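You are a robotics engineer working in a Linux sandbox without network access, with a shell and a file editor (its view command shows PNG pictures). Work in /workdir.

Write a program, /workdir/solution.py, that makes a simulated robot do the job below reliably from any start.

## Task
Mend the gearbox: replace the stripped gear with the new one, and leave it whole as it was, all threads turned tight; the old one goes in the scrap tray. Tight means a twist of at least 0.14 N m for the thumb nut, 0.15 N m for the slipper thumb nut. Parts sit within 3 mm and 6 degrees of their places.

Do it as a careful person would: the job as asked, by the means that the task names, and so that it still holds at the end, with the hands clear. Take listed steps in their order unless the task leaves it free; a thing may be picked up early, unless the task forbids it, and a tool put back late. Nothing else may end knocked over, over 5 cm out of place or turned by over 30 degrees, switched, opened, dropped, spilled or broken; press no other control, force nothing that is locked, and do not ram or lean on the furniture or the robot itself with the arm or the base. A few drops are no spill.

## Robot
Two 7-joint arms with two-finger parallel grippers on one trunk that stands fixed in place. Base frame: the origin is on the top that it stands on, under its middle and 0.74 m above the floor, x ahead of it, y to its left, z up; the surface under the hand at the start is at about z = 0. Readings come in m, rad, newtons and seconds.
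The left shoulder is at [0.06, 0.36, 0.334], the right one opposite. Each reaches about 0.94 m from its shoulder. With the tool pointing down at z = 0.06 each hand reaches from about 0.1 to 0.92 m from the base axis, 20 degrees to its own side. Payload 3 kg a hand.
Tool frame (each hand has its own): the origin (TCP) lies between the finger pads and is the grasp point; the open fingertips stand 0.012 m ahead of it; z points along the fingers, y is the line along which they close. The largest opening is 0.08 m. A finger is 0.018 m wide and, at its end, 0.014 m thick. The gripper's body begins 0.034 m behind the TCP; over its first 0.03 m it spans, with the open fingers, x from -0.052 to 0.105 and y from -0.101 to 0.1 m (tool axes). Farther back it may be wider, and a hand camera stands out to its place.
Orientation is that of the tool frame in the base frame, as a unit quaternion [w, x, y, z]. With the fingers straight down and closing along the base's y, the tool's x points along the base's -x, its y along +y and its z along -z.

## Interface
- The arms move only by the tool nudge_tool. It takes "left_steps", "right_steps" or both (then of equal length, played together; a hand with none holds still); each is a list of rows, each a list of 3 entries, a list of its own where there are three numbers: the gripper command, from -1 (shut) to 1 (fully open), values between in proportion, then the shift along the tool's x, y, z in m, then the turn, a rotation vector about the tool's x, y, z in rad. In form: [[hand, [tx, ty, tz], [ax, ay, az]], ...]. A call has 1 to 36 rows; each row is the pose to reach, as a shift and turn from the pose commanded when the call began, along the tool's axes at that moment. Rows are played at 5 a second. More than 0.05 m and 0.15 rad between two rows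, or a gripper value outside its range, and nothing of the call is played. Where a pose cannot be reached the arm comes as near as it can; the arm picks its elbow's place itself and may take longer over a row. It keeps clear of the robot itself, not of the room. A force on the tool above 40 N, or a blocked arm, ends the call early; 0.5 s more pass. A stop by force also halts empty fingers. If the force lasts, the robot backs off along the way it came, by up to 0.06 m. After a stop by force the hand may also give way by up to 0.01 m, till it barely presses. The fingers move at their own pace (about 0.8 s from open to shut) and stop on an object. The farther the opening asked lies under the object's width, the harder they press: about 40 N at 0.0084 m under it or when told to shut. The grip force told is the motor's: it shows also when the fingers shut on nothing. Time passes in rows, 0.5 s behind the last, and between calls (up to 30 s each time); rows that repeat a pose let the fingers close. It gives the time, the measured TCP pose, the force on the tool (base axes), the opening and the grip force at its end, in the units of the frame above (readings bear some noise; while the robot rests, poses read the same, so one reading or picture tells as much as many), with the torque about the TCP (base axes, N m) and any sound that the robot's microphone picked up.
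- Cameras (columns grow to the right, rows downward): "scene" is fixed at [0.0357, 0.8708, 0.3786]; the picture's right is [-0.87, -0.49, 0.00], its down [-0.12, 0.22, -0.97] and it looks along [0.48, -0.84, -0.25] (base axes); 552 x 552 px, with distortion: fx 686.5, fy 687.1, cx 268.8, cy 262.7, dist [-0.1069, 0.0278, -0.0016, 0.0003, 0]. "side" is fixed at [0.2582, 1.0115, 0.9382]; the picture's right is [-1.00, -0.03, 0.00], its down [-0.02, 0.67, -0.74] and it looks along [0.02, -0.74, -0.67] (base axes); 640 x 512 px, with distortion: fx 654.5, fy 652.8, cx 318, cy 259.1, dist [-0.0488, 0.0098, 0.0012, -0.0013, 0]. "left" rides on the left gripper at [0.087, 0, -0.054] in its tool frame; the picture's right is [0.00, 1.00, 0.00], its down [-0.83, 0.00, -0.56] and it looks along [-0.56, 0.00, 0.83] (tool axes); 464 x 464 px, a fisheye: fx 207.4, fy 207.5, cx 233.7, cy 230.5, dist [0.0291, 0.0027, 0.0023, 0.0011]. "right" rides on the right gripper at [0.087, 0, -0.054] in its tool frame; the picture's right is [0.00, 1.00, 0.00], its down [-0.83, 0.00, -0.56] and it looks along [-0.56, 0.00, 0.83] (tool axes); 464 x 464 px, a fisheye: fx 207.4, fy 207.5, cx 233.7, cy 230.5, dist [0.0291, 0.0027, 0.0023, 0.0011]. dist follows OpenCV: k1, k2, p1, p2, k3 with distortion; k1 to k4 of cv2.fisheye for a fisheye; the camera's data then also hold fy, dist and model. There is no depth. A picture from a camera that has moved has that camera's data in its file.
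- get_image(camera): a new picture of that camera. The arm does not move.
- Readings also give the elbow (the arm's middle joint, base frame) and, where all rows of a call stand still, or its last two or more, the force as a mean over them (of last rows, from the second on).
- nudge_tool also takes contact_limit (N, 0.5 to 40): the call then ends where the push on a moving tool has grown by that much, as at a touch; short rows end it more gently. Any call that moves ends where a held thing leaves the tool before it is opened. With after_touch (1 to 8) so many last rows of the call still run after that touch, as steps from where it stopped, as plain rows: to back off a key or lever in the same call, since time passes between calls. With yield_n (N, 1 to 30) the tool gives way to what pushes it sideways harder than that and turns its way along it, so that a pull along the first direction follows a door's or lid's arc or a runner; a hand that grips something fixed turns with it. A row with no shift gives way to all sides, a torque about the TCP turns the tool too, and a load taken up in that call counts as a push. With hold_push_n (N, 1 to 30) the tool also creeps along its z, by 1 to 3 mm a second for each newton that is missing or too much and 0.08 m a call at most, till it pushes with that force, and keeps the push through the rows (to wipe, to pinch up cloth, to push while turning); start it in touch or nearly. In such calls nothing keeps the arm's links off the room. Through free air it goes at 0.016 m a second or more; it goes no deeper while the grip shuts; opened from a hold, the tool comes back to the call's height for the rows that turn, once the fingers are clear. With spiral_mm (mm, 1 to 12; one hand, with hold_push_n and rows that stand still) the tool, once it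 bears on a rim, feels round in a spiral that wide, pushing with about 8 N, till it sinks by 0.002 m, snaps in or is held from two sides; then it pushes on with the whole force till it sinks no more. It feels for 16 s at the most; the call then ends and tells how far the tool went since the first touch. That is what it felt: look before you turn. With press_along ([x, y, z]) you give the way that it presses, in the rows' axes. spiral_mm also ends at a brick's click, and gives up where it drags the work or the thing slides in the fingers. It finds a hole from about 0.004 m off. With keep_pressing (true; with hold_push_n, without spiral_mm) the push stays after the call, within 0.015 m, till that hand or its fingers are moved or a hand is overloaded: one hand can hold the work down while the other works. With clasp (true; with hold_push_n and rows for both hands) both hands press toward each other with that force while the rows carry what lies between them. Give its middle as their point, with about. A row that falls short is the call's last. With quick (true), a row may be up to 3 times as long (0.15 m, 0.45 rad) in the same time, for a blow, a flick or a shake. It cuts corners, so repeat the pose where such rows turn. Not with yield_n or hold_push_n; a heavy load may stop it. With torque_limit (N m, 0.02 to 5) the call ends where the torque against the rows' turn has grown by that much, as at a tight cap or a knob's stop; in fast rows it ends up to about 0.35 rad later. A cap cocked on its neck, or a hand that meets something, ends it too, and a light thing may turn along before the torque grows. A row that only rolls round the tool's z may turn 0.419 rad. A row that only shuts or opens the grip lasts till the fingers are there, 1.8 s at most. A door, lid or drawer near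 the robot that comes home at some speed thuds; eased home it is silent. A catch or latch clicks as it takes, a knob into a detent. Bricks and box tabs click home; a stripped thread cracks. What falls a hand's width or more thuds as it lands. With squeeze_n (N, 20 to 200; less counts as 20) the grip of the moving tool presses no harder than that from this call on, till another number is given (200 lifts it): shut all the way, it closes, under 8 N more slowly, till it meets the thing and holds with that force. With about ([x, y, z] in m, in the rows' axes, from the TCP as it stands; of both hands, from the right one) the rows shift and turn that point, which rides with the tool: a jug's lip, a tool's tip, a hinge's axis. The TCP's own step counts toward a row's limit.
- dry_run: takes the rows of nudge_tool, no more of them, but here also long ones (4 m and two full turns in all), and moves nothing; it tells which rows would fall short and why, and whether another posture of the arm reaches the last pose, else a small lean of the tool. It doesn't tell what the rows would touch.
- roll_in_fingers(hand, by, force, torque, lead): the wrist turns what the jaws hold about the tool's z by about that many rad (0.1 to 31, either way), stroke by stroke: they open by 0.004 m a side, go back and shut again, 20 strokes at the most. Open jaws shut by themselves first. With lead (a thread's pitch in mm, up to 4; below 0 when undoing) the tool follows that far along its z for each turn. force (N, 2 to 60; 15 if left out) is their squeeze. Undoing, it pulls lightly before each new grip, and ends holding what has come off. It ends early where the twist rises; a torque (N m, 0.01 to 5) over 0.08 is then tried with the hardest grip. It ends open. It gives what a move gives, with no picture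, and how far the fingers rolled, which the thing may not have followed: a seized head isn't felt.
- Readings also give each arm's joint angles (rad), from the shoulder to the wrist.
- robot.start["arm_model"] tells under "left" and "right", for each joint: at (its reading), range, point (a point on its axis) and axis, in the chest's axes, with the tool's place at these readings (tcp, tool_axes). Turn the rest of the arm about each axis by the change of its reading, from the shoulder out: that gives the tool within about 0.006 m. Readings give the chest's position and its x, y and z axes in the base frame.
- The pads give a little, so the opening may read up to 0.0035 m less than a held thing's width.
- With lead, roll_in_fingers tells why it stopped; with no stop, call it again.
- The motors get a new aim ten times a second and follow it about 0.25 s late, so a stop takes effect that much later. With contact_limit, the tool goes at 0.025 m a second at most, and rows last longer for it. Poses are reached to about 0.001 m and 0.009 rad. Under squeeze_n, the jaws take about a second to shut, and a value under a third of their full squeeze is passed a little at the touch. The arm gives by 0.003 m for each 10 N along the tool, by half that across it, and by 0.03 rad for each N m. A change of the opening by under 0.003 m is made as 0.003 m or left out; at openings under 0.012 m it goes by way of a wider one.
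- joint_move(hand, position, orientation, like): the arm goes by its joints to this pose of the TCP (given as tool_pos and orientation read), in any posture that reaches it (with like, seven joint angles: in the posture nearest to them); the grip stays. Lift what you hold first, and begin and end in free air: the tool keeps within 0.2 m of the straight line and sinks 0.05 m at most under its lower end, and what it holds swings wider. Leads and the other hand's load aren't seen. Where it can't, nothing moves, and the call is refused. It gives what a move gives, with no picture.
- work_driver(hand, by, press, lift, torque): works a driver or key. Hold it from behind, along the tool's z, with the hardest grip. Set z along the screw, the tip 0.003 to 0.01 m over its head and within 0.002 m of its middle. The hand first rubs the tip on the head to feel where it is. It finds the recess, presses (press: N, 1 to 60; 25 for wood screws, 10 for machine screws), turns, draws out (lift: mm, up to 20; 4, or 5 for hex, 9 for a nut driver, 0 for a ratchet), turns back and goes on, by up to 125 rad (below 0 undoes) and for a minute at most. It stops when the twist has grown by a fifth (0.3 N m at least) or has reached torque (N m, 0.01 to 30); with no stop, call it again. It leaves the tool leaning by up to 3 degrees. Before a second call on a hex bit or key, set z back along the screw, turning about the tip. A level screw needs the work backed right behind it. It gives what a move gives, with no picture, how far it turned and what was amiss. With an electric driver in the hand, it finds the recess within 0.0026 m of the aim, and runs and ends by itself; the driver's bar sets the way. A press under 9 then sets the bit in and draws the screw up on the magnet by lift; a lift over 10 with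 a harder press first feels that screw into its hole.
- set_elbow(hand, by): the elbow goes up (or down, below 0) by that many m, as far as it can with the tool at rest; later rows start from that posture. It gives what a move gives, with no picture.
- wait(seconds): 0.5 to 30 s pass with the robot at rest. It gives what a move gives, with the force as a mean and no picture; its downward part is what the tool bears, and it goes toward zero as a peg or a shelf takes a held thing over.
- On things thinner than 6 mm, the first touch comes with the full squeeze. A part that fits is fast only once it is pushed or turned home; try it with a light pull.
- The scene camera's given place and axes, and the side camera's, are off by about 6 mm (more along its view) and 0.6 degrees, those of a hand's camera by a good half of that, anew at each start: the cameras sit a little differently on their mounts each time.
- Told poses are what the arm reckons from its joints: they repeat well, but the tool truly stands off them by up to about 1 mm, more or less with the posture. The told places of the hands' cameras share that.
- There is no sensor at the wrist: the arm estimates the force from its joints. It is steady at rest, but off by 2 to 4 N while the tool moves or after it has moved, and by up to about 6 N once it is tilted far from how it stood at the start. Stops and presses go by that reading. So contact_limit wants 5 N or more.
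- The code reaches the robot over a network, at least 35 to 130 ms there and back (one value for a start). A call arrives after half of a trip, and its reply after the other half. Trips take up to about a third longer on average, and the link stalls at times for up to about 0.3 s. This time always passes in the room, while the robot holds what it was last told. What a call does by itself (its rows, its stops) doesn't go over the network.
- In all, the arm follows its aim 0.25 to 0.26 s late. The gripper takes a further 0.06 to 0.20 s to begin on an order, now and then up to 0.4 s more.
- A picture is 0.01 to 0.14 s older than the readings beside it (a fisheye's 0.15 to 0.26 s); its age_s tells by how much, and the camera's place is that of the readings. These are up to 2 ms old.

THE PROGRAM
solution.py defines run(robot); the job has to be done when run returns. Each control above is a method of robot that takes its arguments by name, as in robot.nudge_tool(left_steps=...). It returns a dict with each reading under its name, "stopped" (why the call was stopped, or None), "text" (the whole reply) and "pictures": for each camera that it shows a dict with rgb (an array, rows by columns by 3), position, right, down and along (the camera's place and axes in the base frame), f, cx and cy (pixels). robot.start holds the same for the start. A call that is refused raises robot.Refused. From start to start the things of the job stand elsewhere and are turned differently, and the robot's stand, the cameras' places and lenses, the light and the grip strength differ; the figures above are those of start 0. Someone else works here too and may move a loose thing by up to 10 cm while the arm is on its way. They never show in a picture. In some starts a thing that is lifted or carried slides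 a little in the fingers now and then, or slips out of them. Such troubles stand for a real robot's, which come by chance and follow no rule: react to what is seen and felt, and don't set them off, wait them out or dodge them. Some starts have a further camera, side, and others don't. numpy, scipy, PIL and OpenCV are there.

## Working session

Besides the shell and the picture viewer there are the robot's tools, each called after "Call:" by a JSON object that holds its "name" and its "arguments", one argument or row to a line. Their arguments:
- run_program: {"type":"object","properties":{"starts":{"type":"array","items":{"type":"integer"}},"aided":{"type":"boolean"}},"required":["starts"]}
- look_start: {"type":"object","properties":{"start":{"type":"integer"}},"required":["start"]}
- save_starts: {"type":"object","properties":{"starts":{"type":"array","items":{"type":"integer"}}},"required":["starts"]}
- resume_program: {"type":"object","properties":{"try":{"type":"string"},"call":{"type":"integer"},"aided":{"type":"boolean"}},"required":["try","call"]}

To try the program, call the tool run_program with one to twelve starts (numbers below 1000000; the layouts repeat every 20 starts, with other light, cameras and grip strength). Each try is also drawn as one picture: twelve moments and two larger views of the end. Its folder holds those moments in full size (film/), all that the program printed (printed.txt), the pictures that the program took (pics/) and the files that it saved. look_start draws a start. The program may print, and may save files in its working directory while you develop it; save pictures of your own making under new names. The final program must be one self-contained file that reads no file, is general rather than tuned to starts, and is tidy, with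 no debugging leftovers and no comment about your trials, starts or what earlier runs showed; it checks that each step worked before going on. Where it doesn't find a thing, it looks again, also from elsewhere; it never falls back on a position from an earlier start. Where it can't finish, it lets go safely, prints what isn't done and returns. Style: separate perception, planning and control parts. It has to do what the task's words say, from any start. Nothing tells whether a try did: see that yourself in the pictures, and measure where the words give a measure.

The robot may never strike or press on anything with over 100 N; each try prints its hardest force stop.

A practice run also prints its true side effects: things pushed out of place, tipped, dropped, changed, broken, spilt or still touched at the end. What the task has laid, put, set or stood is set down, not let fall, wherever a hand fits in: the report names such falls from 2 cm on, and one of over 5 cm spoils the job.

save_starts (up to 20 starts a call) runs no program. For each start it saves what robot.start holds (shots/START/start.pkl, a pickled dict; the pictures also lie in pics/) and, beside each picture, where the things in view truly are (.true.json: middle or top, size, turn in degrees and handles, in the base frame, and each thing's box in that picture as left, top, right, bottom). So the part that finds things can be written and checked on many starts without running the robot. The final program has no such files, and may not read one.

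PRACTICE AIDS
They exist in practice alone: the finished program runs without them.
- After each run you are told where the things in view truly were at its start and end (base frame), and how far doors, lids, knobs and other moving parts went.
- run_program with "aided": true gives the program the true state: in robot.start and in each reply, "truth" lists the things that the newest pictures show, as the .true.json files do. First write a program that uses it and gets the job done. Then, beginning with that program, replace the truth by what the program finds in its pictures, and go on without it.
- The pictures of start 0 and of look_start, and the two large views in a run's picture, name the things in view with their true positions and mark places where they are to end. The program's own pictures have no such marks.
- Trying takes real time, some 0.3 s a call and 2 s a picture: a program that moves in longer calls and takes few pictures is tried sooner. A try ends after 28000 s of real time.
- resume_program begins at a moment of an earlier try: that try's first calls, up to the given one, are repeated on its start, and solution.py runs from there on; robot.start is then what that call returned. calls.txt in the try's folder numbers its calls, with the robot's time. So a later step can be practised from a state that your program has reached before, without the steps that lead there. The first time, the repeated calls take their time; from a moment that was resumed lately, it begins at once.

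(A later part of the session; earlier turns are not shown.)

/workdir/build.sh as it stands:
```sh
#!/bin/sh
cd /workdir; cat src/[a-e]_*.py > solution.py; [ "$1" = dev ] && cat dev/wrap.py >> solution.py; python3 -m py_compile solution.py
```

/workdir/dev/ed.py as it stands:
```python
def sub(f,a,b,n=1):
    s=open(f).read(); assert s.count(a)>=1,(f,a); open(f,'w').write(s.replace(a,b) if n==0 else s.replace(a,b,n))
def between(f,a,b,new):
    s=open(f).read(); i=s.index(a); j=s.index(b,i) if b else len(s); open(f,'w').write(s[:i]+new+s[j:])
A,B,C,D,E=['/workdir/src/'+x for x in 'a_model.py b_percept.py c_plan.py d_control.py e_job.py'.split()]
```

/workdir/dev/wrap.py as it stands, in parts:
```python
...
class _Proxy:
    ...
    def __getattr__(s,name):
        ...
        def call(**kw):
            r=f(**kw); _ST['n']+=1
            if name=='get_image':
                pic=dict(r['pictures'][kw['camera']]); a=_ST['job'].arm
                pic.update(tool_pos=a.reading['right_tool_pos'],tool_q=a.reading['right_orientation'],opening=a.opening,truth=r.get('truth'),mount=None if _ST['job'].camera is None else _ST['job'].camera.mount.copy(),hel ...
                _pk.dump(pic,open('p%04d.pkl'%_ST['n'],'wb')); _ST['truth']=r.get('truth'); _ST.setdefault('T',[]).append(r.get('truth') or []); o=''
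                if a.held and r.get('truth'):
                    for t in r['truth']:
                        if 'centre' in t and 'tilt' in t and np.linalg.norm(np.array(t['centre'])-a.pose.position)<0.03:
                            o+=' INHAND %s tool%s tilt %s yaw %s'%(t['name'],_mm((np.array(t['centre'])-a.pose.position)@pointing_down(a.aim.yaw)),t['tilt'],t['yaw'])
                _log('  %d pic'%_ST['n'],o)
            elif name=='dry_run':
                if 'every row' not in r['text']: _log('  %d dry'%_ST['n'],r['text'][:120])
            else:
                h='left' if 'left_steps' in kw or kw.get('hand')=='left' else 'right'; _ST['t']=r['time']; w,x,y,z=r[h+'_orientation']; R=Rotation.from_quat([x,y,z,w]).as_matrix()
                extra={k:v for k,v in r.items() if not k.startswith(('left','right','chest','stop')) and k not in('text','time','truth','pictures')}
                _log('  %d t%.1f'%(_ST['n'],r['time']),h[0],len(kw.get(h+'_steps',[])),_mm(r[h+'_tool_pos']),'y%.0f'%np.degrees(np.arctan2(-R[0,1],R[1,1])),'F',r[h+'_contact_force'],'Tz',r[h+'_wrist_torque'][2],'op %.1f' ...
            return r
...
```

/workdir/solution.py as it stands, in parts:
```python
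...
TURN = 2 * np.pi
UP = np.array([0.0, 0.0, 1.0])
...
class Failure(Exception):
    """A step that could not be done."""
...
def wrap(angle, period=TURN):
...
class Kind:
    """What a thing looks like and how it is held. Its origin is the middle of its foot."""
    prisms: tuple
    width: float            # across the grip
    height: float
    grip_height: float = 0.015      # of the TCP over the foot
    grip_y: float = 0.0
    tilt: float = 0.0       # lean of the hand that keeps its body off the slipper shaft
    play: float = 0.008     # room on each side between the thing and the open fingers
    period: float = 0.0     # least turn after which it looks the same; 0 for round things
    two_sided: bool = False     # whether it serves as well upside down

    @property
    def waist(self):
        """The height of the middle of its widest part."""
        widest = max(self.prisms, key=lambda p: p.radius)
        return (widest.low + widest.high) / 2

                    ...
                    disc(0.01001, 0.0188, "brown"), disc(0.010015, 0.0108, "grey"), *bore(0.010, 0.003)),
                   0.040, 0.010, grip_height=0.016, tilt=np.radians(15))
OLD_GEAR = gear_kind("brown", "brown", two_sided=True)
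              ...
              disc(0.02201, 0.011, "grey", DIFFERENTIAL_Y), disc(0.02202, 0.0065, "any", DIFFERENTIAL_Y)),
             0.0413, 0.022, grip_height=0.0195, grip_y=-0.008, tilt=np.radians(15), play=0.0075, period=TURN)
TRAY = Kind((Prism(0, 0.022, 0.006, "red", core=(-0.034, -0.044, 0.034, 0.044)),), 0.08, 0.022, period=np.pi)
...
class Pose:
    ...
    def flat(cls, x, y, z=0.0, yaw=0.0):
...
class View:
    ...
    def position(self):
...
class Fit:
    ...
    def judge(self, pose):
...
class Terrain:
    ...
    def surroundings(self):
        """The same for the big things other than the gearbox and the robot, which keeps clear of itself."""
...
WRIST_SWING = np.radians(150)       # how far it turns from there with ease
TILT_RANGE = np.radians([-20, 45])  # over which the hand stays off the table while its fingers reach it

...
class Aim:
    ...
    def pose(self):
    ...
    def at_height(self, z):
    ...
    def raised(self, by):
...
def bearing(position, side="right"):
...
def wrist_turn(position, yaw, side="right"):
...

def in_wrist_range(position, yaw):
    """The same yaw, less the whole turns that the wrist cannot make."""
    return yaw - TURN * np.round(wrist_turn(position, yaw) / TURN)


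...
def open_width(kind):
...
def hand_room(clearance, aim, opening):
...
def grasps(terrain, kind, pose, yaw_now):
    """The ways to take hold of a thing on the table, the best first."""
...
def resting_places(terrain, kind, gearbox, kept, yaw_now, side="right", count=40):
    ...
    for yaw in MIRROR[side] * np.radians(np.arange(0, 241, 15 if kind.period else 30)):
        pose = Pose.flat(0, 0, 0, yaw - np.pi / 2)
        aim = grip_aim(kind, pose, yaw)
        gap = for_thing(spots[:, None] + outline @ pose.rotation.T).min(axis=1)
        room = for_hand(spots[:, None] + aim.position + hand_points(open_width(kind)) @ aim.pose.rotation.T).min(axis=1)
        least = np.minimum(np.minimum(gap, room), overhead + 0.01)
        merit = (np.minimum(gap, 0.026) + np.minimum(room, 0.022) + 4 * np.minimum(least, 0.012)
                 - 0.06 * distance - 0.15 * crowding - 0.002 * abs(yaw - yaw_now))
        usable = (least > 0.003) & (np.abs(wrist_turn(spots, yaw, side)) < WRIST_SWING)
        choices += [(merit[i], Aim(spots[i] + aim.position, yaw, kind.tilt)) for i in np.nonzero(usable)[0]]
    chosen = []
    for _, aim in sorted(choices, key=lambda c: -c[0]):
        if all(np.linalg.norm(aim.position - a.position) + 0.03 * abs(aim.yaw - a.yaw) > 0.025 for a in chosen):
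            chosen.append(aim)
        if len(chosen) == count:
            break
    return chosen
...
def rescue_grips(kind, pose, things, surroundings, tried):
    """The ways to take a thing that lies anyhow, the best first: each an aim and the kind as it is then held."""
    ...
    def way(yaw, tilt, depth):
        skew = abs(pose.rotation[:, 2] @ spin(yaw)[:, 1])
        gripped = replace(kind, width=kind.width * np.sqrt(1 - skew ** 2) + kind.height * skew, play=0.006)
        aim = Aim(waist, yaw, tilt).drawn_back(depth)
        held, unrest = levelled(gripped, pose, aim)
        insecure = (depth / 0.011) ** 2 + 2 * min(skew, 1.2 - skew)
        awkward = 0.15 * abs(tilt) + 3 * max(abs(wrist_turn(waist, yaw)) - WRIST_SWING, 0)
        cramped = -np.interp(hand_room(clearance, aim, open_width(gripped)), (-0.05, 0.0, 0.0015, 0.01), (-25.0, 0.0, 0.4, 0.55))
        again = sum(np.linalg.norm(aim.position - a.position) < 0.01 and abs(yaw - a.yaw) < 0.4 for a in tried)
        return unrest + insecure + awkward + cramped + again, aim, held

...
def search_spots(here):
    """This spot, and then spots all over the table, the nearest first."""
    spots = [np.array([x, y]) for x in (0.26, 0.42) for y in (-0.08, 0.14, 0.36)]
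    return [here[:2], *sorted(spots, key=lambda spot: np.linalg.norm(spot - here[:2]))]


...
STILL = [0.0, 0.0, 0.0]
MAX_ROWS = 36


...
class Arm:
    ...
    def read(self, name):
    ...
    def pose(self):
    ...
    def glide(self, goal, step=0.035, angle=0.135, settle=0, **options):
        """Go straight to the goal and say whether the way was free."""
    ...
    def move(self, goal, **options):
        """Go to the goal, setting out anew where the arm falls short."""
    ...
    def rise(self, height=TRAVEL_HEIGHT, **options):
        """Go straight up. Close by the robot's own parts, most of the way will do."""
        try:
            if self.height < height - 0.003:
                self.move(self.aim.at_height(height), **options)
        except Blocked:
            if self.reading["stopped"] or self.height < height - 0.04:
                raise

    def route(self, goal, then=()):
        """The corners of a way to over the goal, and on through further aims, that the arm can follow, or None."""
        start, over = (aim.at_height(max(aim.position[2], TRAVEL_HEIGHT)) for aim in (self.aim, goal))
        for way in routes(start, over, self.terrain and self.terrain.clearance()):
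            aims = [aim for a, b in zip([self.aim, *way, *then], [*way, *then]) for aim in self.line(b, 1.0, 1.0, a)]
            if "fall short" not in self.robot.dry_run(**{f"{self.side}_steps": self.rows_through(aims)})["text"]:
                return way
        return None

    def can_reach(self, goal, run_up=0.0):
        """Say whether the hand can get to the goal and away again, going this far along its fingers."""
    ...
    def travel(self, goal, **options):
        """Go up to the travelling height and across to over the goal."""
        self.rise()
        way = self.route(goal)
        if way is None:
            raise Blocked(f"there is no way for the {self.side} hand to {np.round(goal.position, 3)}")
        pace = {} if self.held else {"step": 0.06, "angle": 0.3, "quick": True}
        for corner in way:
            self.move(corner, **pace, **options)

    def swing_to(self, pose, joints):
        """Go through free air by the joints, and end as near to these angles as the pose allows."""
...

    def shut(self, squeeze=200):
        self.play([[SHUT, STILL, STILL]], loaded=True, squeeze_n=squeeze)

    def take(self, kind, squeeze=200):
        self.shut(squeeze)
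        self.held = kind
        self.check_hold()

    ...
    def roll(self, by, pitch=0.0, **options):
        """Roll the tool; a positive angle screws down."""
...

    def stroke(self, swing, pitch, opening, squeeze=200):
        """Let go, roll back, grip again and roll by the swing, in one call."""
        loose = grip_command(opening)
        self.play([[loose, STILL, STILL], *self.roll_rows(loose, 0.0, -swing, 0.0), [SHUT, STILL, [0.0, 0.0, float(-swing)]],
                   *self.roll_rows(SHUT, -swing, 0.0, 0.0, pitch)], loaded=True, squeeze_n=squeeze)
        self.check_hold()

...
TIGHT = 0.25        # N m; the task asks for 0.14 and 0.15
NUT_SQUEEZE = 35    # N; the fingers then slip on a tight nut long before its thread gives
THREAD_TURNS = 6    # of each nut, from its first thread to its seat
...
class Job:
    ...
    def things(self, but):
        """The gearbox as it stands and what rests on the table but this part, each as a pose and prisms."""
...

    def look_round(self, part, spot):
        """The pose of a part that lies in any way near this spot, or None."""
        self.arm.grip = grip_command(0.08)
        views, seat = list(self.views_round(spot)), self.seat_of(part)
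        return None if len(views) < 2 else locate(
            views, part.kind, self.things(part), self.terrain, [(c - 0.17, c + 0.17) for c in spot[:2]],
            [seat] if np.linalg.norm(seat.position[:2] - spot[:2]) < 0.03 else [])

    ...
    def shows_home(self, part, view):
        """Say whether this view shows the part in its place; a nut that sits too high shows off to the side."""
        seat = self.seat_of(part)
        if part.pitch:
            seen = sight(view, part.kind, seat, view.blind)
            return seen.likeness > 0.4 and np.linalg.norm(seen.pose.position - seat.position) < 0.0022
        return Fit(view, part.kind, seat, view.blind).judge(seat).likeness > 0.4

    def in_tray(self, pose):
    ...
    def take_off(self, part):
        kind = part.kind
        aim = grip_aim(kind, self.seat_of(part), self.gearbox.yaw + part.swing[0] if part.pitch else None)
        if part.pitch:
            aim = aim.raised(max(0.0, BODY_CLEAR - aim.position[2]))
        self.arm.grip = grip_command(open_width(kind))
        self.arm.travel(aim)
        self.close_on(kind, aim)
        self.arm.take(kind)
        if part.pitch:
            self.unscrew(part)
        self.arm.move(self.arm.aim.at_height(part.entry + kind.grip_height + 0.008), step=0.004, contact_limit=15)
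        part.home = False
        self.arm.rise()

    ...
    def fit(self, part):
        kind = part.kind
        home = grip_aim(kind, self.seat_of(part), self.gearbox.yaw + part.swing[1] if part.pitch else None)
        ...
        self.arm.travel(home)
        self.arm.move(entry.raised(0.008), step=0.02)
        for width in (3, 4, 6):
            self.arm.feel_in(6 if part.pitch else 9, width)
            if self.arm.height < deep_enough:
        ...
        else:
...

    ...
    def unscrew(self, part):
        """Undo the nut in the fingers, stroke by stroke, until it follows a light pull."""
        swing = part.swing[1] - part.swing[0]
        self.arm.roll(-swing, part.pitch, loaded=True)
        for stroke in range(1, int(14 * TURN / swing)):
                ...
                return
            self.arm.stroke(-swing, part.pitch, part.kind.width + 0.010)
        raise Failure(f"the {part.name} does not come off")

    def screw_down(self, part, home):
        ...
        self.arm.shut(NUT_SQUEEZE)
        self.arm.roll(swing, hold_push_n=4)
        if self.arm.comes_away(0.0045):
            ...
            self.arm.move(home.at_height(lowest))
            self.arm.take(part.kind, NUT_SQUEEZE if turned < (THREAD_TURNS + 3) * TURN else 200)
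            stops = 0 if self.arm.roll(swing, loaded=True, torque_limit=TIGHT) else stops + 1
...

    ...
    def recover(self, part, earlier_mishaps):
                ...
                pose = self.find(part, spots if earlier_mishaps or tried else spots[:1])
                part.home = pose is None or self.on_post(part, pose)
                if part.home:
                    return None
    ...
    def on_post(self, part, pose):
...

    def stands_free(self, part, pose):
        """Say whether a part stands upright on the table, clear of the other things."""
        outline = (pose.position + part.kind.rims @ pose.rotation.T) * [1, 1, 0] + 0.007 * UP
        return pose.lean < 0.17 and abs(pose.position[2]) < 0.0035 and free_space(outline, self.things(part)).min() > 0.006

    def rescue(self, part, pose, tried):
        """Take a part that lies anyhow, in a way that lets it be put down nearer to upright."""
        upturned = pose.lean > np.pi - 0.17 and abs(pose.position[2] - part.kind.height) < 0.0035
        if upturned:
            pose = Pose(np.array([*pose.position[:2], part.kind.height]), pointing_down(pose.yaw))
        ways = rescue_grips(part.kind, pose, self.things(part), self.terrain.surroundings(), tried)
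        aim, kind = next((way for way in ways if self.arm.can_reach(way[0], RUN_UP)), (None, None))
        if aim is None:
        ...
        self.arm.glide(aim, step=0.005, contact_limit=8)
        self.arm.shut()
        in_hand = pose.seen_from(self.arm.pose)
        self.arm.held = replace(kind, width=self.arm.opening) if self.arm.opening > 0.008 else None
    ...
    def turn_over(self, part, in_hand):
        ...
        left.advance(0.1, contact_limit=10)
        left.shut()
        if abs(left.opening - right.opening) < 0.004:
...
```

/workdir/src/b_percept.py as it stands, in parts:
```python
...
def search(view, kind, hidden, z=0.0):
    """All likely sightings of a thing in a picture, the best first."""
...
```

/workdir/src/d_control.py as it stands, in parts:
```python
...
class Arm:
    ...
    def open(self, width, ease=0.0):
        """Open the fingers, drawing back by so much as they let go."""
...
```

```bash
cd /workdir; for s in 2 18; do echo == $s; awk '{print}' runs/031_start$s/log.txt | sed 's/  */ /g' | cut -c1-140 | awk 'NR%5==1 || /elbow|swing|refused|there is|the right/' | head -28; done; python3 - <<'EOF'
import re
for s in (2,18):
    J=[eval(re.search(r'\] (\[[^\]]*,[^\]]*\]) b',l)[1]) for l in open(f'/workdir/runs/031_start{s}/log.txt') if ' b' in l and ' ez' in l]
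    print(s,[j[2] for j in J])
EOF
```

```text
== 2
0 [0.23 0.2 ] [85. 0.] [0.87, 0.44, 0.41, 2.07, -0.28, 0.68, -0.03] b1.28 ez0.59 
5 [ 0.31 -0.1 ] [182. 40.] [0.22, -0.16, 0.63, 2.86, -1.75, 0.42, -0.64] b0.79 ez0.66 
10 [0.24 0.09] [121. -20.] [0.9, 0.15, 0.3, 2.52, 0.74, 0.34, -1.61] b1.20 ez0.63 
15 [ 0.23 -0.1 ] [62. 0.] [1.72, -0.42, -0.94, 2.99, -0.71, 0.52, 0.38] b1.00 ez0.64 
20 [0.26 0.24] [160. 0.] [0.74, 0.58, 0.56, 1.89, -0.43, 0.78, -1.26] b1.26 ez0.56 
25 [0.35 0.06] [158. 0.] [0.28, 0.28, 0.65, 2.37, -0.3, 0.57, -1.59] b0.95 ez0.62 
30 [0.28 0.04] [76. 0.] [0.22, 0.16, 0.82, 2.52, -0.24, 0.52, -0.07] b1.07 ez0.64 
35 [ 0.25 -0.05] [83. 0.] [0.39, -0.16, 0.69, 2.84, 0.25, 0.44, -0.61] b1.02 ez0.66 
40 [0.22 0.22] [110. 15.] [0.98, 0.56, 0.4, 1.82, -0.4, 1.07, -0.33] b1.30 ez0.56 
45 [ 0.33 -0.08] [63. 0.] [1.11, -0.06, -0.31, 2.76, -0.05, 0.44, -0.26] b0.81 ez0.65 
50 [0.36 0.05] [47. 0.] [1.15, 0.22, -0.22, 2.37, 0.09, 0.56, 0.05] b0.93 ez0.62 
55 [ 0.22 -0.05] [68. 15.] [0.89, -0.07, 0.21, 2.71, -0.01, 0.76, -0.09] b1.08 ez0.66 
60 [0.36 0.32] [107. -20.] [0.8, 0.78, 0.39, 1.58, -0.04, 0.59, -0.79] b1.15 ez0.51 
65 [ 0.25 -0.05] [221. 15.] [0.28, -0.18, 0.9, 2.96, 0.38, 0.06, -3.05] b1.02 ez0.65 
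 elbow [-1.33, -0.26, 2.38, 2.41, 0.34, 0.56, -1.75] ight_elbow: [0.0819, -0.2109, 0.624] right hand out of reach, approached as far as the 
 swing [0.96, -0.1, 0.06, 2.33, 0.0, 0.91, -1.51] 4.5
== 18
0 [0.28 0.32] [ 9. 40.] [0.93, 1.12, 0.35, 0.9, 0.26, 1.56, 0.95] b1.26 ez0.40 
5 [0.32 0.05] [23. 0.] [0.42, 0.21, 0.56, 2.43, -0.22, 0.54, 0.75] b1.01 ez0.63 
10 [0.27 0.01] [193. 40.] [-0.29, 0.13, 1.41, 2.68, -1.7, 0.64, -0.74] b1.05 ez0.65 
11 [ 0.2 -0.1] [243. 40.] [-0.29, 0.13, 1.41, 2.68, -1.7, 0.64, -0.74] b1.05 ez0.65 there is no way for 
15 [ 0.35 -0.05] [234. 15.] [-0.81, 0.3, 1.4, 2.73, -1.04, 0.22, -2.54] b0.81 ez0.63 
20 [0.37 0.29] [144. 40.] [1.01, 1.0, 0.46, 1.14, -1.01, 1.52, -0.86] b1.13 ez0.44 
23 [0.33 0.02] [40. 40.] [0.48, 0.62, 0.44, 1.96, -0.1, 1.31, 0.29] b0.95 ez0.55 the right hand did n
25 [0.37 0.08] [35. 0.] [0.52, 0.31, 0.42, 2.26, -0.22, 0.59, 0.5] b0.95 ez0.61 
30 [0.22 0.09] [245. 0.] [0.27, 0.27, 0.91, 2.44, -0.42, 0.58, -2.75] b1.22 ez0.62 
35 [0.36 0.01] [48. 0.] [0.68, 0.15, 0.2, 2.48, -0.05, 0.52, 0.09] b0.88 ez0.64 
40 [0.22 0.27] [108. 0.] [1.06, 0.57, 0.29, 1.82, -0.21, 0.78, -0.43] b1.33 ez0.56 
 elbow [-1.77, -0.97, 2.78, 1.1, 0.54, 1.41, -2.56] right hand out of reach, approached as far as the arm can: row 1 chest position: [0.0, 0
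 swing [1.13, 0.83, 0.02, 0.93, 0.23, 1.63, -2.38] 5.699999999999989
48 [0.38 0.1 ] [70. 0.] [1.39, 0.38, -0.42, 2.16, 0.24, 0.65, -0.42] b0.97 ez0.60 
 elbow [-1.67, -0.69, 2.68, 1.67, 0.38, 0.87, 0.2] right hand out of reach, approached as far as the arm can: row 1 chest position: [0.0, 0.
 swing [1.11, 0.45, -0.03, 1.58, 0.02, 1.12, 0.41] 4.899999999999977
56 [0.3 0.17] [ 12. -20.] [1.86, 0.46, -0.68, 2.22, -0.07, 0.38, 1.13] b1.14 ez0.59 
 elbow [-2.23, 0.17, 2.82, 2.94, -1.46, 0.1, 1.56] right hand out of reach, approached as far as the arm can: row 1 chest position: [0.0, 0.
 swing [1.11, -0.82, -0.3, 2.99, -0.58, 0.69, 0.81] 6.200000000000017
59 [0.37 0.03] [104. -20.] [2.78, -0.43, -2.02, 2.53, -0.26, 0.26, -0.9] b0.89 ez0.61 
 elbow [2.81, -0.39, -2.04, 2.54, -0.15, 0.25, -0.97] right hand out of reach, approached as far as the arm can: row 1 chest position: [0.0,
 swing [1.06, -0.17, -0.22, 2.46, 0.4, 0.68, -1.27] 2.299999999999983
62 [ 0.38 -0.05] [244. 0.] [0.83, 0.07, -0.05, 2.58, 0.01, 0.48, -3.49] b0.78 ez0.64 
67 [ 0.26 -0.01] [231. 0.] [0.39, -0.05, 0.68, 2.74, 0.08, 0.45, -3.04] b1.05 ez0.65 
2 [0.41, 0.47, 0.08, 0.54, 0.43, 0.63, 0.01, -0.31, 0.24, -0.16, 0.3, -1.22, -1.06, -1.64, -0.87, -0.94, -0.86, 0.53, 0.48, 0.29, 0.56, 0.6, 0.53, 0.28, 0.44, 0.65, 0.4, 1.06, 0.65, 0.98, 0.82, 1.13, 0.43, 0.22, 0.28, 0.69, 0.67, 0.77, 0.81, 0.56, 0.4, 0.35, 0.39, 0.43, -0.1, -0.31, -0.22, 0.22, 0.03, -0.07, -0.22, 0.24, 0.31, 0.22, 0.31, 0.21, 0.2, 0.13, -0.11, 0.1, 0.39, 0.18, -0.25, 0.4, 0.73, 0.9, 1.2, 1.83, 1.93, 2.08]
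18 [0.35, 0.24, 0.51, 0.66, 0.57, 0.56, 0.88, 0.74, 0.72, 1.6, 1.41, 1.41, 1.14, 1.26, 0.92, 1.4, 0.87, 0.48, 0.76, 0.75, 0.46, 0.68, 0.6, 0.44, 0.45, 0.42, 0.22, 0.36, 0.21, 0.77, 0.91, 0.29, 0.63, 0.61, 0.19, 0.2, 0.63, 0.18, 0.14, 0.2, 0.29, -0.08, 0.04, 1.15, 2.2, 0.08, -0.03, 0.02, -0.42, -0.24, -0.04, 1.48, 2.42, -0.19, 0.48, 0.01, -0.68, 1.46, 2.82, -2.02, -0.24, -0.31, -0.05, 0.19, 0.28, 0.36, 0.42, 0.68, -0.28, 1.06]
```

```bash
cd /workdir && cat > /tmp/e5.py <<'EOF'
exec(open('/workdir/dev/ed.py').read())
# model
sub(A,"    period: float = 0.0     # least","    squeeze: float = 20.0   # N; light things are carried in a light grip\n    period: float = 0.0     # least")
sub(A,"0.040, 0.010, grip_height=0.016, tilt=np.radians(15))","0.040, 0.010, grip_height=0.017, tilt=np.radians(15))")
sub(A,"tilt=np.radians(15), play=0.0075, period=TURN)","tilt=np.radians(15), play=0.0075, squeeze=45.0, period=TURN)")
# planning
sub(C,"TILT_RANGE = ","STOOP = np.radians(22)              # a greater lean toward the own shoulder brings the forearm down on things\nTILT_RANGE = ")
sub(C,'''def in_wrist_range(''','''def stoops(position, yaw, tilt):
    return -tilt * np.cos(yaw - bearing(position)) > STOOP


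def in_wrist_range(''')
sub(C,"usable = (least > 0.003) & (np.abs(wrist_turn(spots, yaw, side)) < WRIST_SWING)","usable = (least > 0.003) & (np.abs(wrist_turn(spots, yaw, side)) < WRIST_SWING) & ~stoops(spots, yaw, kind.tilt)")
sub(C,"awkward = 0.15 * abs(tilt) + 3 * max(abs(wrist_turn(waist, yaw)) - WRIST_SWING, 0)","awkward = 0.15 * abs(tilt) + 3 * max(abs(wrist_turn(waist, yaw)) - WRIST_SWING, 0) + 1.5 * stoops(waist, yaw, tilt)")
sub(C,"for x in (0.26, 0.42) for y","for x in (0.18, 0.40) for y")
# control
sub(D,'MAX_ROWS = 36\n','HARDEST = 200       # N; as a limit of the squeeze it leaves the gripper its full force\nSWING_HEIGHT = 0.33     # from which the hand can swing freely over everything\n')
sub(D,'''            if self.reading["stopped"] or self.height < height - 0.04:
                raise
''','''            if self.reading["stopped"] or self.height < height - 0.04:
                raise
        self.untwist()

    def untwist(self):
        """Turn the upper arm back, with the hand empty and high up, where it has crept round toward the joints' ends."""
        aim, joints = self.aim, self.read("joint angles").tolist()
        if abs(joints[2]) > 1.4 and not self.held:
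            self.glide(aim.at_height(max(self.height, SWING_HEIGHT)))
            with suppress(self.robot.Refused):
                self.swing_to(self.pose, [bearing(aim.position, self.side), 0.0, 0.0, *joints[3:]])
            self.move(aim, settle=2)
''')
sub(D,'''            self.move(corner, **pace, **options)
''','''            self.move(corner, **pace, **options)
        self.untwist()
''')
sub(D,'def shut(self, squeeze=200):','def shut(self, squeeze):')
sub(D,'''    def take(self, kind, squeeze=200):
        self.shut(squeeze)
''','''    def take(self, kind, squeeze=None):
        self.shut(squeeze or kind.squeeze)
''')
sub(D,'def stroke(self, swing, pitch, opening, squeeze=200):','def stroke(self, swing, pitch, opening, squeeze):')
# job
sub(E,"NUT_SQUEEZE = 35    # N; the fingers then slip on a tight nut long before its thread gives","FIRM = 35           # N; with this squeeze the fingers slip on a tight nut long before its thread gives")
sub(E,"NUT_SQUEEZE","FIRM",0)
sub(E,'''        self.arm.take(kind)
        if part.pitch:
            self.unscrew(part)
''','''        if part.pitch:
            self.unscrew(part)
        self.arm.take(kind)
''')
sub(E,'''        """Undo the nut in the fingers, stroke by stroke, until it follows a light pull."""
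        swing = part.swing[1] - part.swing[0]
''','''        """Undo the nut between the fingers, stroke by stroke, until it follows a light pull."""
        swing = part.swing[1] - part.swing[0]
        self.arm.take(part.kind, HARDEST)
''')
sub(E,"self.arm.stroke(-swing, part.pitch, part.kind.width + 0.010)","self.arm.stroke(-swing, part.pitch, part.kind.width + 0.010, HARDEST)")
sub(E,"* TURN else 200)","* TURN else HARDEST)")
sub(E,'''        self.arm.move(entry.raised(0.008), step=0.02)
''','''        self.arm.move(entry.raised(0.008), step=0.02)
        self.arm.shut(max(FIRM, kind.squeeze))
''')
sub(E,'''        self.arm.shut(FIRM)
        self.arm.roll(swing, hold_push_n=4)''','''        self.arm.roll(swing, hold_push_n=4)''')
sub(E,"        self.arm.shut()\n        in_hand","        self.arm.shut(kind.squeeze)\n        in_hand")
sub(E,"left.shut()","left.shut(kind.squeeze)")
sub(E,"judge(seat).likeness > 0.4","judge(seat).likeness > 0.3")
sub(E,'''        ways = rescue_grips(part.kind, pose, self.things(part), self.terrain.surroundings(), tried)
''','''        ways = rescue_grips(part.kind, pose, self.obstacles(part, pose), self.terrain.surroundings(), tried)
''')
sub(E,'''    def look_round(self, part, spot):''','''    def obstacles(self, part, pose):
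        """The same as the hand has to mind them: the tray counts as solid unless the part at this pose lies in it."""
        return self.things(part) + ([] if self.in_tray(pose) else [(self.tray.place, TRAY.prisms)])

    def look_round(self, part, spot):''')
between(E,'    def stands_free(','    def rescue(','''    def stands_free(self, part, pose):
        """Say whether a part stands upright on the table, clear of the other things and with room for the hand."""
        kind, place = part.kind, Pose.flat(*pose.position[:2], 0.0, pose.yaw)
        clearance = partial(free_space, things=self.obstacles(part, pose))
        outline = (pose.position + kind.rims @ pose.rotation.T) * [1, 1, 0] + 0.007 * UP
        aim = grasps(self.terrain, kind, place, self.arm.aim.yaw)[0]
        return (pose.lean < 0.17 and abs(pose.position[2]) < 0.0035 and clearance(outline).min() > 0.006
                and hand_room(clearance, aim, open_width(kind)) > 0.001)

''')
sub(E,'''                part.home = pose is None or self.on_post(part, pose)
''','''                if pose is None and earlier_mishaps > 2:
                    raise Failure(f"the {part.name} has got away and is not to be found")
                part.home = pose is None or self.on_post(part, pose)
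''')
W='/workdir/dev/wrap.py'
sub(W,"'op %.1f'%(1e3*r[h+'_opening'])","'j%.1f'%r[h+'_joint angles'][2],'op %.1f'%(1e3*r[h+'_opening'])")
sub(W,"''.join(k[0] for k in kw if 'steps' not in k)","'JM' if name=='joint_move' else ''.join(k[0] for k in kw if 'steps' not in k)")
EOF
cp -r src keep/src_030; python3 /tmp/e5.py && ./build.sh dev && grep -n "MAX_ROWS\|shut()" solution.py; python3 dev/t18.py | head -12
```

```text
spring side0 yaw 90 tilt -20 depth 9.0 room 1.1 -> tilt 45 lean 25 gh 16.3 2.9s
spring side50 yaw 40 tilt -20 depth 9.0 room 1.0 -> tilt 45 lean 25 gh 16.3 2.3s
spring up yaw 210 tilt 2 depth 7.0 room 1.7 -> tilt 0 lean 2 gh 14.2 2.5s
nut side0 yaw 90 tilt -9 depth 5.0 room 1.7 -> tilt 45 lean 36 gh 16.3 2.0s
nut side50 yaw 40 tilt -9 depth 5.0 room 1.5 -> tilt 45 lean 36 gh 16.3 2.0s
nut up yaw 210 tilt 2 depth 7.0 room 1.7 -> tilt 0 lean 2 gh 14.3 2.2s
red side0 yaw 90 tilt -20 depth 5.0 room 2.3 -> tilt 45 lean 25 gh 16.3 2.9s
red side50 yaw 40 tilt -20 depth 5.0 room 2.2 -> tilt 45 lean 25 gh 16.3 2.2s
red up yaw 210 tilt 2 depth 7.0 room 1.7 -> tilt 0 lean 2 gh 14.3 2.1s
gear side0 yaw 90 tilt -20 depth 5.0 room 3.0 -> tilt 45 lean 25 gh 16.3 2.3s
gear side50 yaw 40 tilt -20 depth 5.0 room 2.9 -> tilt 45 lean 25 gh 16.3 2.2s
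gear flip yaw 210 tilt 2 depth 5.0 room 2.7 -> tilt 0 lean 178 gh 15.2 1.9s
```

Call:
{"name": "run_program", "arguments": {
  "starts": [117,101,103,105,107,111,119,100],
  "aided": true
}}

```text
start 117: the program ran to its end; ended at 999 s after 550 calls; force stops 0; side effects: none; picture: runs/032_start117/film.png
truly, at the start (base frame, m): differential gear middle [0.31, 0.244, 0.034], turned -90.0 degrees; new gear middle [0.344, 0.017, 0.009], turned 169.0 degrees; gear cover middle [0.31, 0.215, 0.037], turned -90.0 degrees; slipper spur gear middle [0.31, 0.181, 0.062], turned -90.0 degrees; pressure plate middle [0.31, 0.181, 0.071], turned -90.0 degrees; slipper spring middle [0.31, 0.181, 0.083], turned -90.0 degrees; thumb nut middle [0.31, 0.29, 0.055], turned -90.0 degrees; thumb nut middle [0.31, 0.14, 0.055], turned -90.0 degrees; slipper thumb nut middle [0.31, 0.181, 0.097], turned -90.0 degrees; scrap tray top [0.18, 0.008, 0.004], turned 12.0 degrees; gearbox leaflet middle [0.524, 0.179, 0.133], turned -78.0 degrees; red lead middle [0.425, -0.144, 0.003]; orange t-shirt middle [0.601, 0.64, 0.039], its own corners (two of the hem, then the upper outer ends) [[0.681, 0.636, 0.006], [0.606, 0.617, 0.005], [0.584, 0.739, 0.005], [0.662, 0.567, 0.007]], the middle of its top edge [0.511, 0.693, 0.005], 17% lying open; laundry tub middle [0.61, 0.65, 0.045], turned -90.0 degrees
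truly, at the end (base frame, m): differential gear middle [0.31, 0.244, 0.034], turned -90.0 degrees; new gear middle [0.31, 0.204, 0.031], turned 154.0 degrees; gear cover middle [0.31, 0.215, 0.037], turned -90.0 degrees; slipper spur gear middle [0.31, 0.181, 0.062], turned -89.0 degrees; pressure plate middle [0.31, 0.181, 0.071], turned -104.0 degrees; slipper spring middle [0.31, 0.18, 0.083], turned -77.0 degrees; thumb nut middle [0.31, 0.29, 0.055], turned -129.0 degrees; thumb nut middle [0.31, 0.14, 0.055], turned -132.0 degrees; slipper thumb nut middle [0.31, 0.181, 0.097], turned 133.0 degrees; stripped gear middle [0.179, 0.009, 0.013], turned -98.0 degrees; scrap tray top [0.18, 0.008, 0.004], turned 12.0 degrees; scrap tray middle [0.18, 0.008, 0.011], turned 12.0 degrees; white lead middle [0.245, -0.144, 0.003]; black lead middle [0.335, -0.144, 0.003]; white plug middle [0.223, -0.218, 0.006], turned -137.0 degrees; white plug middle [0.267, -0.218, 0.006], turned -148.0 degrees
The gearbox is mended and the stripped gear is in the scrap tray.

start 101: the program ran to its end; ended at 948 s after 497 calls; force stops 0; side effects: none; picture: runs/032_start101/film.png
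truly, at the start (base frame, m): differential gear middle [0.31, 0.294, 0.034], turned -90.0 degrees; new gear middle [0.17, 0.014, 0.009], turned -155.0 degrees; gear cover middle [0.31, 0.265, 0.037], turned -90.0 degrees; slipper spur gear middle [0.31, 0.231, 0.062], turned -90.0 degrees; pressure plate middle [0.31, 0.231, 0.071], turned -90.0 degrees; slipper spring middle [0.31, 0.231, 0.083], turned -90.0 degrees; thumb nut middle [0.31, 0.34, 0.055], turned -90.0 degrees; thumb nut middle [0.31, 0.19, 0.055], turned -90.0 degrees; slipper thumb nut middle [0.31, 0.231, 0.097], turned -90.0 degrees; scrap tray top [0.159, 0.178, 0.004], turned 112.0 degrees; gearbox leaflet middle [0.53, 0.287, 0.133], turned -86.0 degrees; red lead middle [0.425, -0.094, 0.003]; red plug middle [0.447, -0.17, 0.006], turned -179.0 degrees; red plug middle [0.403, -0.17, 0.006], turned -179.0 degrees; black lead middle [0.335, -0.094, 0.003]
truly, at the end (base frame, m): differential gear middle [0.31, 0.294, 0.034], turned -90.0 degrees; new gear middle [0.31, 0.254, 0.031], turned -137.0 degrees; gear cover middle [0.31, 0.265, 0.037], turned -90.0 degrees; slipper spur gear middle [0.31, 0.231, 0.062], turned -90.0 degrees; pressure plate middle [0.31, 0.231, 0.071], turned -91.0 degrees; slipper spring middle [0.31, 0.23, 0.083], turned -30.0 degrees; thumb nut middle [0.31, 0.34, 0.055], turned 107.0 degrees; thumb nut middle [0.31, 0.19, 0.055], turned -18.0 degrees; slipper thumb nut middle [0.31, 0.231, 0.097], turned 73.0 degrees; stripped gear middle [0.158, 0.178, 0.013], turned -158.0 degrees; scrap tray top [0.159, 0.178, 0.004], turned 112.0 degrees; scrap tray middle [0.159, 0.178, 0.011], turned 112.0 degrees; white lead middle [0.245, -0.094, 0.003]; black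 lead middle [0.335, -0.094, 0.003]; gearbox leaflet middle [0.53, 0.287, 0.133], turned -86.0 degrees; white plug middle [0.223, -0.168, 0.006], turned -137.0 degrees
The gearbox is mended and the stripped gear is in the scrap tray.

start 103: the program ran to its end; ended at 925 s after 482 calls; force stops 0; side effects: none; picture: runs/032_start103/film.png
truly, at the start (base frame, m): differential gear middle [0.31, 0.194, 0.034], turned -90.0 degrees; new gear middle [0.248, 0.193, 0.009], turned -81.0 degrees; gear cover middle [0.31, 0.165, 0.037], turned -90.0 degrees; inner slipper plate middle [0.31, 0.131, 0.053], turned -90.0 degrees; slipper spur gear middle [0.31, 0.131, 0.062], turned -90.0 degrees; pressure plate middle [0.31, 0.131, 0.071], turned -90.0 degrees; slipper spring middle [0.31, 0.131, 0.083], turned -90.0 degrees; thumb nut middle [0.31, 0.24, 0.055], turned -90.0 degrees; thumb nut middle [0.31, 0.09, 0.055], turned -90.0 degrees; slipper thumb nut middle [0.31, 0.131, 0.097], turned -90.0 degrees; scrap tray top [0.373, -0.002, 0.004], turned 39.0 degrees; gearbox leaflet middle [0.586, 0.159, 0.133], turned -90.0 degrees; orange t-shirt middle [0.601, 0.59, 0.039], its own corners (two of the hem, then the upper outer ends) [[0.682, 0.585, 0.006], [0.606, 0.567, 0.005], [0.585, 0.688, 0.005], [0.662, 0.517, 0.007]], the middle of its top edge [0.511, 0.643, 0.005], 17% lying open; laundry tub middle [0.61, 0.6, 0.045], turned -90.0 degrees; scrap tray middle [0.373, -0.002, 0.011], turned 39.0 degrees; red lead middle [0.425, -0.194, 0.003]
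truly, at the end (base frame, m): differential gear middle [0.31, 0.194, 0.034], turned -90.0 degrees; new gear middle [0.31, 0.154, 0.031], turned -171.0 degrees; gear cover middle [0.31, 0.165, 0.037], turned -90.0 degrees; inner slipper plate middle [0.31, 0.131, 0.053], turned -90.0 degrees; slipper spur gear middle [0.31, 0.131, 0.062], turned -74.0 degrees; pressure plate middle [0.31, 0.131, 0.071], turned -90.0 degrees; slipper spring middle [0.31, 0.129, 0.083], turned -90.0 degrees; thumb nut middle [0.31, 0.24, 0.055], turned -24.0 degrees; thumb nut middle [0.31, 0.09, 0.055], turned -86.0 degrees; slipper thumb nut middle [0.31, 0.131, 0.097], turned 102.0 degrees; stripped gear middle [0.372, -0.002, 0.013], turned -71.0 degrees; scrap tray top [0.373, -0.002, 0.004], turned 39.0 degrees; scrap tray middle [0.373, -0.002, 0.011], turned 39.0 degrees; black lead middle [0.335, -0.194, 0.003]; red lead middle [0.425, -0.194, 0.003]; gearbox leaflet middle [0.586, 0.159, 0.133], turned -90.0 degrees
The gearbox is mended and the stripped gear is in the scrap tray.

start 105: the program ran to its end; ended at 970 s after 517 calls; force stops 0; side effects: none; picture: runs/032_start105/film.png
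truly, at the start (base frame, m): differential gear middle [0.31, 0.194, 0.034], turned -90.0 degrees; new gear middle [0.153, -0.083, 0.009], turned 113.0 degrees; gear cover middle [0.31, 0.165, 0.037], turned -90.0 degrees; slipper spur gear middle [0.31, 0.131, 0.062], turned -90.0 degrees; pressure plate middle [0.31, 0.131, 0.071], turned -90.0 degrees; slipper spring middle [0.31, 0.131, 0.083], turned -90.0 degrees; thumb nut middle [0.31, 0.24, 0.055], turned -90.0 degrees; thumb nut middle [0.31, 0.09, 0.055], turned -90.0 degrees; slipper thumb nut middle [0.31, 0.131, 0.097], turned -90.0 degrees; scrap tray top [0.164, 0.103, 0.004], turned -21.0 degrees; gearbox leaflet middle [0.546, 0.109, 0.133], turned -90.0 degrees; orange t-shirt middle [0.601, 0.59, 0.039], its own corners (two of the hem, then the upper outer ends) [[0.681, 0.586, 0.006], [0.606, 0.567, 0.005], [0.584, 0.689, 0.005], [0.662, 0.517, 0.007]], the middle of its top edge [0.511, 0.643, 0.005], 17% lying open; laundry tub middle [0.61, 0.6, 0.045], turned -90.0 degrees; red lead middle [0.425, -0.194, 0.003]; red plug middle [0.447, -0.27, 0.006], turned -179.0 degrees; black lead middle [0.335, -0.194, 0.003]
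truly, at the end (base frame, m): differential gear middle [0.31, 0.194, 0.034], turned -90.0 degrees; new gear middle [0.31, 0.154, 0.031], turned 167.0 degrees; gear cover middle [0.31, 0.165, 0.037], turned -90.0 degrees; slipper spur gear middle [0.31, 0.131, 0.062], turned -98.0 degrees; pressure plate middle [0.31, 0.131, 0.071], turned -91.0 degrees; slipper spring middle [0.31, 0.13, 0.083], turned -112.0 degrees; thumb nut middle [0.31, 0.24, 0.055], turned -35.0 degrees; thumb nut middle [0.31, 0.09, 0.055], turned 65.0 degrees; slipper thumb nut middle [0.31, 0.131, 0.097], turned 106.0 degrees; stripped gear middle [0.165, 0.104, 0.013], turned -131.0 degrees; scrap tray top [0.164, 0.103, 0.004], turned -21.0 degrees; scrap tray middle [0.164, 0.103, 0.011], turned -21.0 degrees; white lead middle [0.245, -0.194, 0.003]; gearbox leaflet middle [0.546, 0.109, 0.133], turned -90.0 degrees; black lead middle [0.335, -0.194, 0.003]; white plug middle [0.223, -0.268, 0.006], turned -137.0 degrees
The gearbox is mended and the stripped gear is in the scrap tray.

start 107: the program ran to its end; ended at 980 s after 502 calls; force stops 0; side effects: none; picture: runs/032_start107/film.png
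truly, at the start (base frame, m): differential gear middle [0.31, 0.244, 0.034], turned -90.0 degrees; new gear middle [0.291, -0.124, 0.009], turned -76.0 degrees; gear cover middle [0.31, 0.215, 0.037], turned -90.0 degrees; inner slipper plate middle [0.31, 0.181, 0.053], turned -90.0 degrees; slipper spur gear middle [0.31, 0.181, 0.062], turned -90.0 degrees; pressure plate middle [0.31, 0.181, 0.071], turned -90.0 degrees; slipper spring middle [0.31, 0.181, 0.083], turned -90.0 degrees; thumb nut middle [0.31, 0.29, 0.055], turned -90.0 degrees; thumb nut middle [0.31, 0.14, 0.055], turned -90.0 degrees; slipper thumb nut middle [0.31, 0.181, 0.097], turned -90.0 degrees; scrap tray top [0.301, 0.0, 0.004], turned -25.0 degrees; gearbox leaflet middle [0.609, 0.267, 0.133], turned -91.0 degrees; red lead middle [0.425, -0.144, 0.003]; scrap tray middle [0.301, 0.0, 0.011], turned -25.0 degrees; orange t-shirt middle [0.601, 0.64, 0.039], its own corners (two of the hem, then the upper outer ends) [[0.681, 0.636, 0.006], [0.606, 0.617, 0.005], [0.584, 0.739, 0.005], [0.662, 0.567, 0.007]], the middle of its top edge [0.511, 0.693, 0.005], 17% lying open; red plug middle [0.447, -0.22, 0.006], turned -179.0 degrees
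truly, at the end (base frame, m): differential gear middle [0.31, 0.244, 0.034], turned -90.0 degrees; new gear middle [0.31, 0.204, 0.031], turned 14.0 degrees; gear cover middle [0.31, 0.216, 0.037], turned -90.0 degrees; inner slipper plate middle [0.31, 0.181, 0.053], turned 162.0 degrees; slipper spur gear middle [0.31, 0.181, 0.062], turned -93.0 degrees; pressure plate middle [0.31, 0.181, 0.071], turned -94.0 degrees; slipper spring middle [0.31, 0.18, 0.083], turned -91.0 degrees; thumb nut middle [0.31, 0.29, 0.055], turned -19.0 degrees; thumb nut middle [0.31, 0.14, 0.055], turned -59.0 degrees; slipper thumb nut middle [0.31, 0.181, 0.097], turned 109.0 degrees; stripped gear middle [0.3, 0.001, 0.013], turned -96.0 degrees; scrap tray top [0.301, 0.0, 0.004], turned -25.0 degrees; scrap tray middle [0.301, 0.0, 0.011], turned -25.0 degrees; black lead middle [0.335, -0.144, 0.003]; white lead middle [0.245, -0.144, 0.003]; red lead middle [0.425, -0.144, 0.003]
The gearbox is mended and the stripped gear is in the scrap tray.

start 111: the program ran to its end; ended at 1127 s after 585 calls; force stops 0; side effects: none; picture: runs/032_start111/film.png
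truly, at the start (base frame, m): differential gear middle [0.31, 0.194, 0.034], turned -90.0 degrees; new gear middle [0.424, 0.21, 0.009], turned 83.0 degrees; gear cover middle [0.31, 0.165, 0.037], turned -90.0 degrees; inner slipper plate middle [0.31, 0.131, 0.053], turned -90.0 degrees; slipper spur gear middle [0.31, 0.131, 0.062], turned -90.0 degrees; pressure plate middle [0.31, 0.131, 0.071], turned -90.0 degrees; slipper spring middle [0.31, 0.131, 0.083], turned -90.0 degrees; thumb nut middle [0.31, 0.24, 0.055], turned -90.0 degrees; thumb nut middle [0.31, 0.09, 0.055], turned -90.0 degrees; slipper thumb nut middle [0.31, 0.131, 0.097], turned -90.0 degrees; scrap tray top [0.403, -0.061, 0.004], turned 172.0 degrees; gearbox leaflet middle [0.595, 0.131, 0.133], turned -93.0 degrees; scrap tray middle [0.403, -0.061, 0.011], turned 172.0 degrees; orange t-shirt middle [0.601, 0.59, 0.039], its own corners (two of the hem, then the upper outer ends) [[0.682, 0.585, 0.006], [0.606, 0.567, 0.005], [0.585, 0.688, 0.005], [0.662, 0.517, 0.007]], the middle of its top edge [0.511, 0.643, 0.005], 17% lying open; red lead middle [0.425, -0.194, 0.003]; laundry tub middle [0.61, 0.6, 0.045], turned -90.0 degrees
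truly, at the end (base frame, m): differential gear middle [0.31, 0.194, 0.034], turned -90.0 degrees; new gear middle [0.31, 0.154, 0.031], turned 42.0 degrees; gear cover middle [0.31, 0.165, 0.037], turned -90.0 degrees; slipper spur gear middle [0.31, 0.131, 0.062], turned -90.0 degrees; pressure plate middle [0.31, 0.131, 0.071], turned -75.0 degrees; slipper spring middle [0.31, 0.129, 0.083], turned -89.0 degrees; thumb nut middle [0.31, 0.24, 0.055], turned 135.0 degrees; thumb nut middle [0.31, 0.09, 0.055], turned -117.0 degrees; slipper thumb nut middle [0.31, 0.131, 0.097], turned 117.0 degrees; stripped gear middle [0.402, -0.062, 0.013], turned -118.0 degrees; scrap tray top [0.403, -0.061, 0.004], turned 172.0 degrees; scrap tray middle [0.403, -0.061, 0.011], turned 172.0 degrees; red lead middle [0.425, -0.194, 0.003]; black lead middle [0.335, -0.194, 0.003]; red plug middle [0.403, -0.27, 0.006], turned -179.0 degrees; white lead middle [0.245, -0.194, 0.003]
The gearbox is mended and the stripped gear is in the scrap tray.

start 119: the program ran to its end; ended at 956 s after 514 calls; force stops 0; side effects: none; picture: runs/032_start119/film.png
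truly, at the start (base frame, m): differential gear middle [0.31, 0.194, 0.034], turned -90.0 degrees; new gear middle [0.33, -0.01, 0.009], turned 12.0 degrees; gear cover middle [0.31, 0.165, 0.037], turned -90.0 degrees; slipper spur gear middle [0.31, 0.131, 0.062], turned -90.0 degrees; pressure plate middle [0.31, 0.131, 0.071], turned -90.0 degrees; slipper spring middle [0.31, 0.131, 0.083], turned -90.0 degrees; thumb nut middle [0.31, 0.24, 0.055], turned -90.0 degrees; thumb nut middle [0.31, 0.09, 0.055], turned -90.0 degrees; slipper thumb nut middle [0.31, 0.131, 0.097], turned -90.0 degrees; scrap tray top [0.145, 0.087, 0.004], turned -139.0 degrees; gearbox leaflet middle [0.567, 0.087, 0.133], turned -81.0 degrees; orange t-shirt middle [0.601, 0.59, 0.039], its own corners (two of the hem, then the upper outer ends) [[0.681, 0.586, 0.006], [0.606, 0.567, 0.005], [0.584, 0.689, 0.005], [0.662, 0.517, 0.007]], the middle of its top edge [0.511, 0.643, 0.005], 17% lying open; laundry tub middle [0.61, 0.6, 0.045], turned -90.0 degrees; red lead middle [0.425, -0.194, 0.003]
truly, at the end (base frame, m): differential gear middle [0.31, 0.194, 0.034], turned -90.0 degrees; new gear middle [0.31, 0.154, 0.031], turned -3.0 degrees; gear cover middle [0.31, 0.165, 0.037], turned -90.0 degrees; slipper spur gear middle [0.31, 0.131, 0.062], turned -90.0 degrees; pressure plate middle [0.31, 0.131, 0.071], turned -74.0 degrees; slipper spring middle [0.311, 0.13, 0.083], turned -116.0 degrees; thumb nut middle [0.31, 0.24, 0.055], turned -32.0 degrees; thumb nut middle [0.31, 0.09, 0.055], turned -78.0 degrees; slipper thumb nut middle [0.31, 0.131, 0.097], turned 79.0 degrees; stripped gear middle [0.144, 0.087, 0.013], turned -69.0 degrees; scrap tray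 top [0.145, 0.087, 0.004], turned -139.0 degrees; scrap tray middle [0.145, 0.087, 0.011], turned -139.0 degrees; white lead middle [0.245, -0.194, 0.003]; black lead middle [0.335, -0.194, 0.003]; white plug middle [0.223, -0.268, 0.006], turned -137.0 degrees; white plug middle [0.267, -0.268, 0.006], turned -148.0 degrees
The gearbox is mended and the stripped gear is in the scrap tray.

start 100: the program ran to its end; ended at 925 s after 480 calls; force stops 0; side effects: none; picture: runs/032_start100/film.png
truly, at the start (base frame, m): differential gear middle [0.31, 0.194, 0.034], turned -90.0 degrees; new gear middle [0.335, 0.323, 0.009], turned 172.0 degrees; gear cover middle [0.31, 0.165, 0.037], turned -90.0 degrees; slipper spur gear middle [0.31, 0.131, 0.062], turned -90.0 degrees; pressure plate middle [0.31, 0.131, 0.071], turned -90.0 degrees; slipper spring middle [0.31, 0.131, 0.083], turned -90.0 degrees; thumb nut middle [0.31, 0.24, 0.055], turned -90.0 degrees; thumb nut middle [0.31, 0.09, 0.055], turned -90.0 degrees; slipper thumb nut middle [0.31, 0.131, 0.097], turned -90.0 degrees; scrap tray top [0.359, -0.05, 0.004], turned 129.0 degrees; gearbox leaflet middle [0.594, 0.205, 0.133], turned -85.0 degrees; orange t-shirt middle [0.601, 0.59, 0.039], its own corners (two of the hem, then the upper outer ends) [[0.681, 0.586, 0.006], [0.606, 0.567, 0.005], [0.584, 0.689, 0.005], [0.662, 0.517, 0.007]], the middle of its top edge [0.511, 0.643, 0.005], 17% lying open; laundry tub middle [0.61, 0.6, 0.045], turned -90.0 degrees; scrap tray middle [0.359, -0.05, 0.011], turned 129.0 degrees; red lead middle [0.425, -0.194, 0.003]
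truly, at the end (base frame, m): differential gear middle [0.31, 0.194, 0.034], turned -90.0 degrees; new gear middle [0.31, 0.154, 0.031], turned -159.0 degrees; gear cover middle [0.31, 0.165, 0.037], turned -90.0 degrees; slipper spur gear middle [0.31, 0.131, 0.062], turned -90.0 degrees; pressure plate middle [0.31, 0.131, 0.071], turned -90.0 degrees; slipper spring middle [0.31, 0.129, 0.083], turned -90.0 degrees; thumb nut middle [0.31, 0.24, 0.055], turned -27.0 degrees; thumb nut middle [0.31, 0.09, 0.055], turned -123.0 degrees; slipper thumb nut middle [0.31, 0.131, 0.097], turned 110.0 degrees; stripped gear middle [0.359, -0.051, 0.013], turned -121.0 degrees; scrap tray top [0.359, -0.05, 0.004], turned 129.0 degrees; scrap tray middle [0.359, -0.05, 0.011], turned 129.0 degrees; black lead middle [0.335, -0.194, 0.003]; red lead middle [0.425, -0.194, 0.003]; white lead middle [0.245, -0.194, 0.003]; black plug middle [0.357, -0.27, 0.006], turned -179.0 degrees
The gearbox is mended and the stripped gear is in the scrap tray.
```

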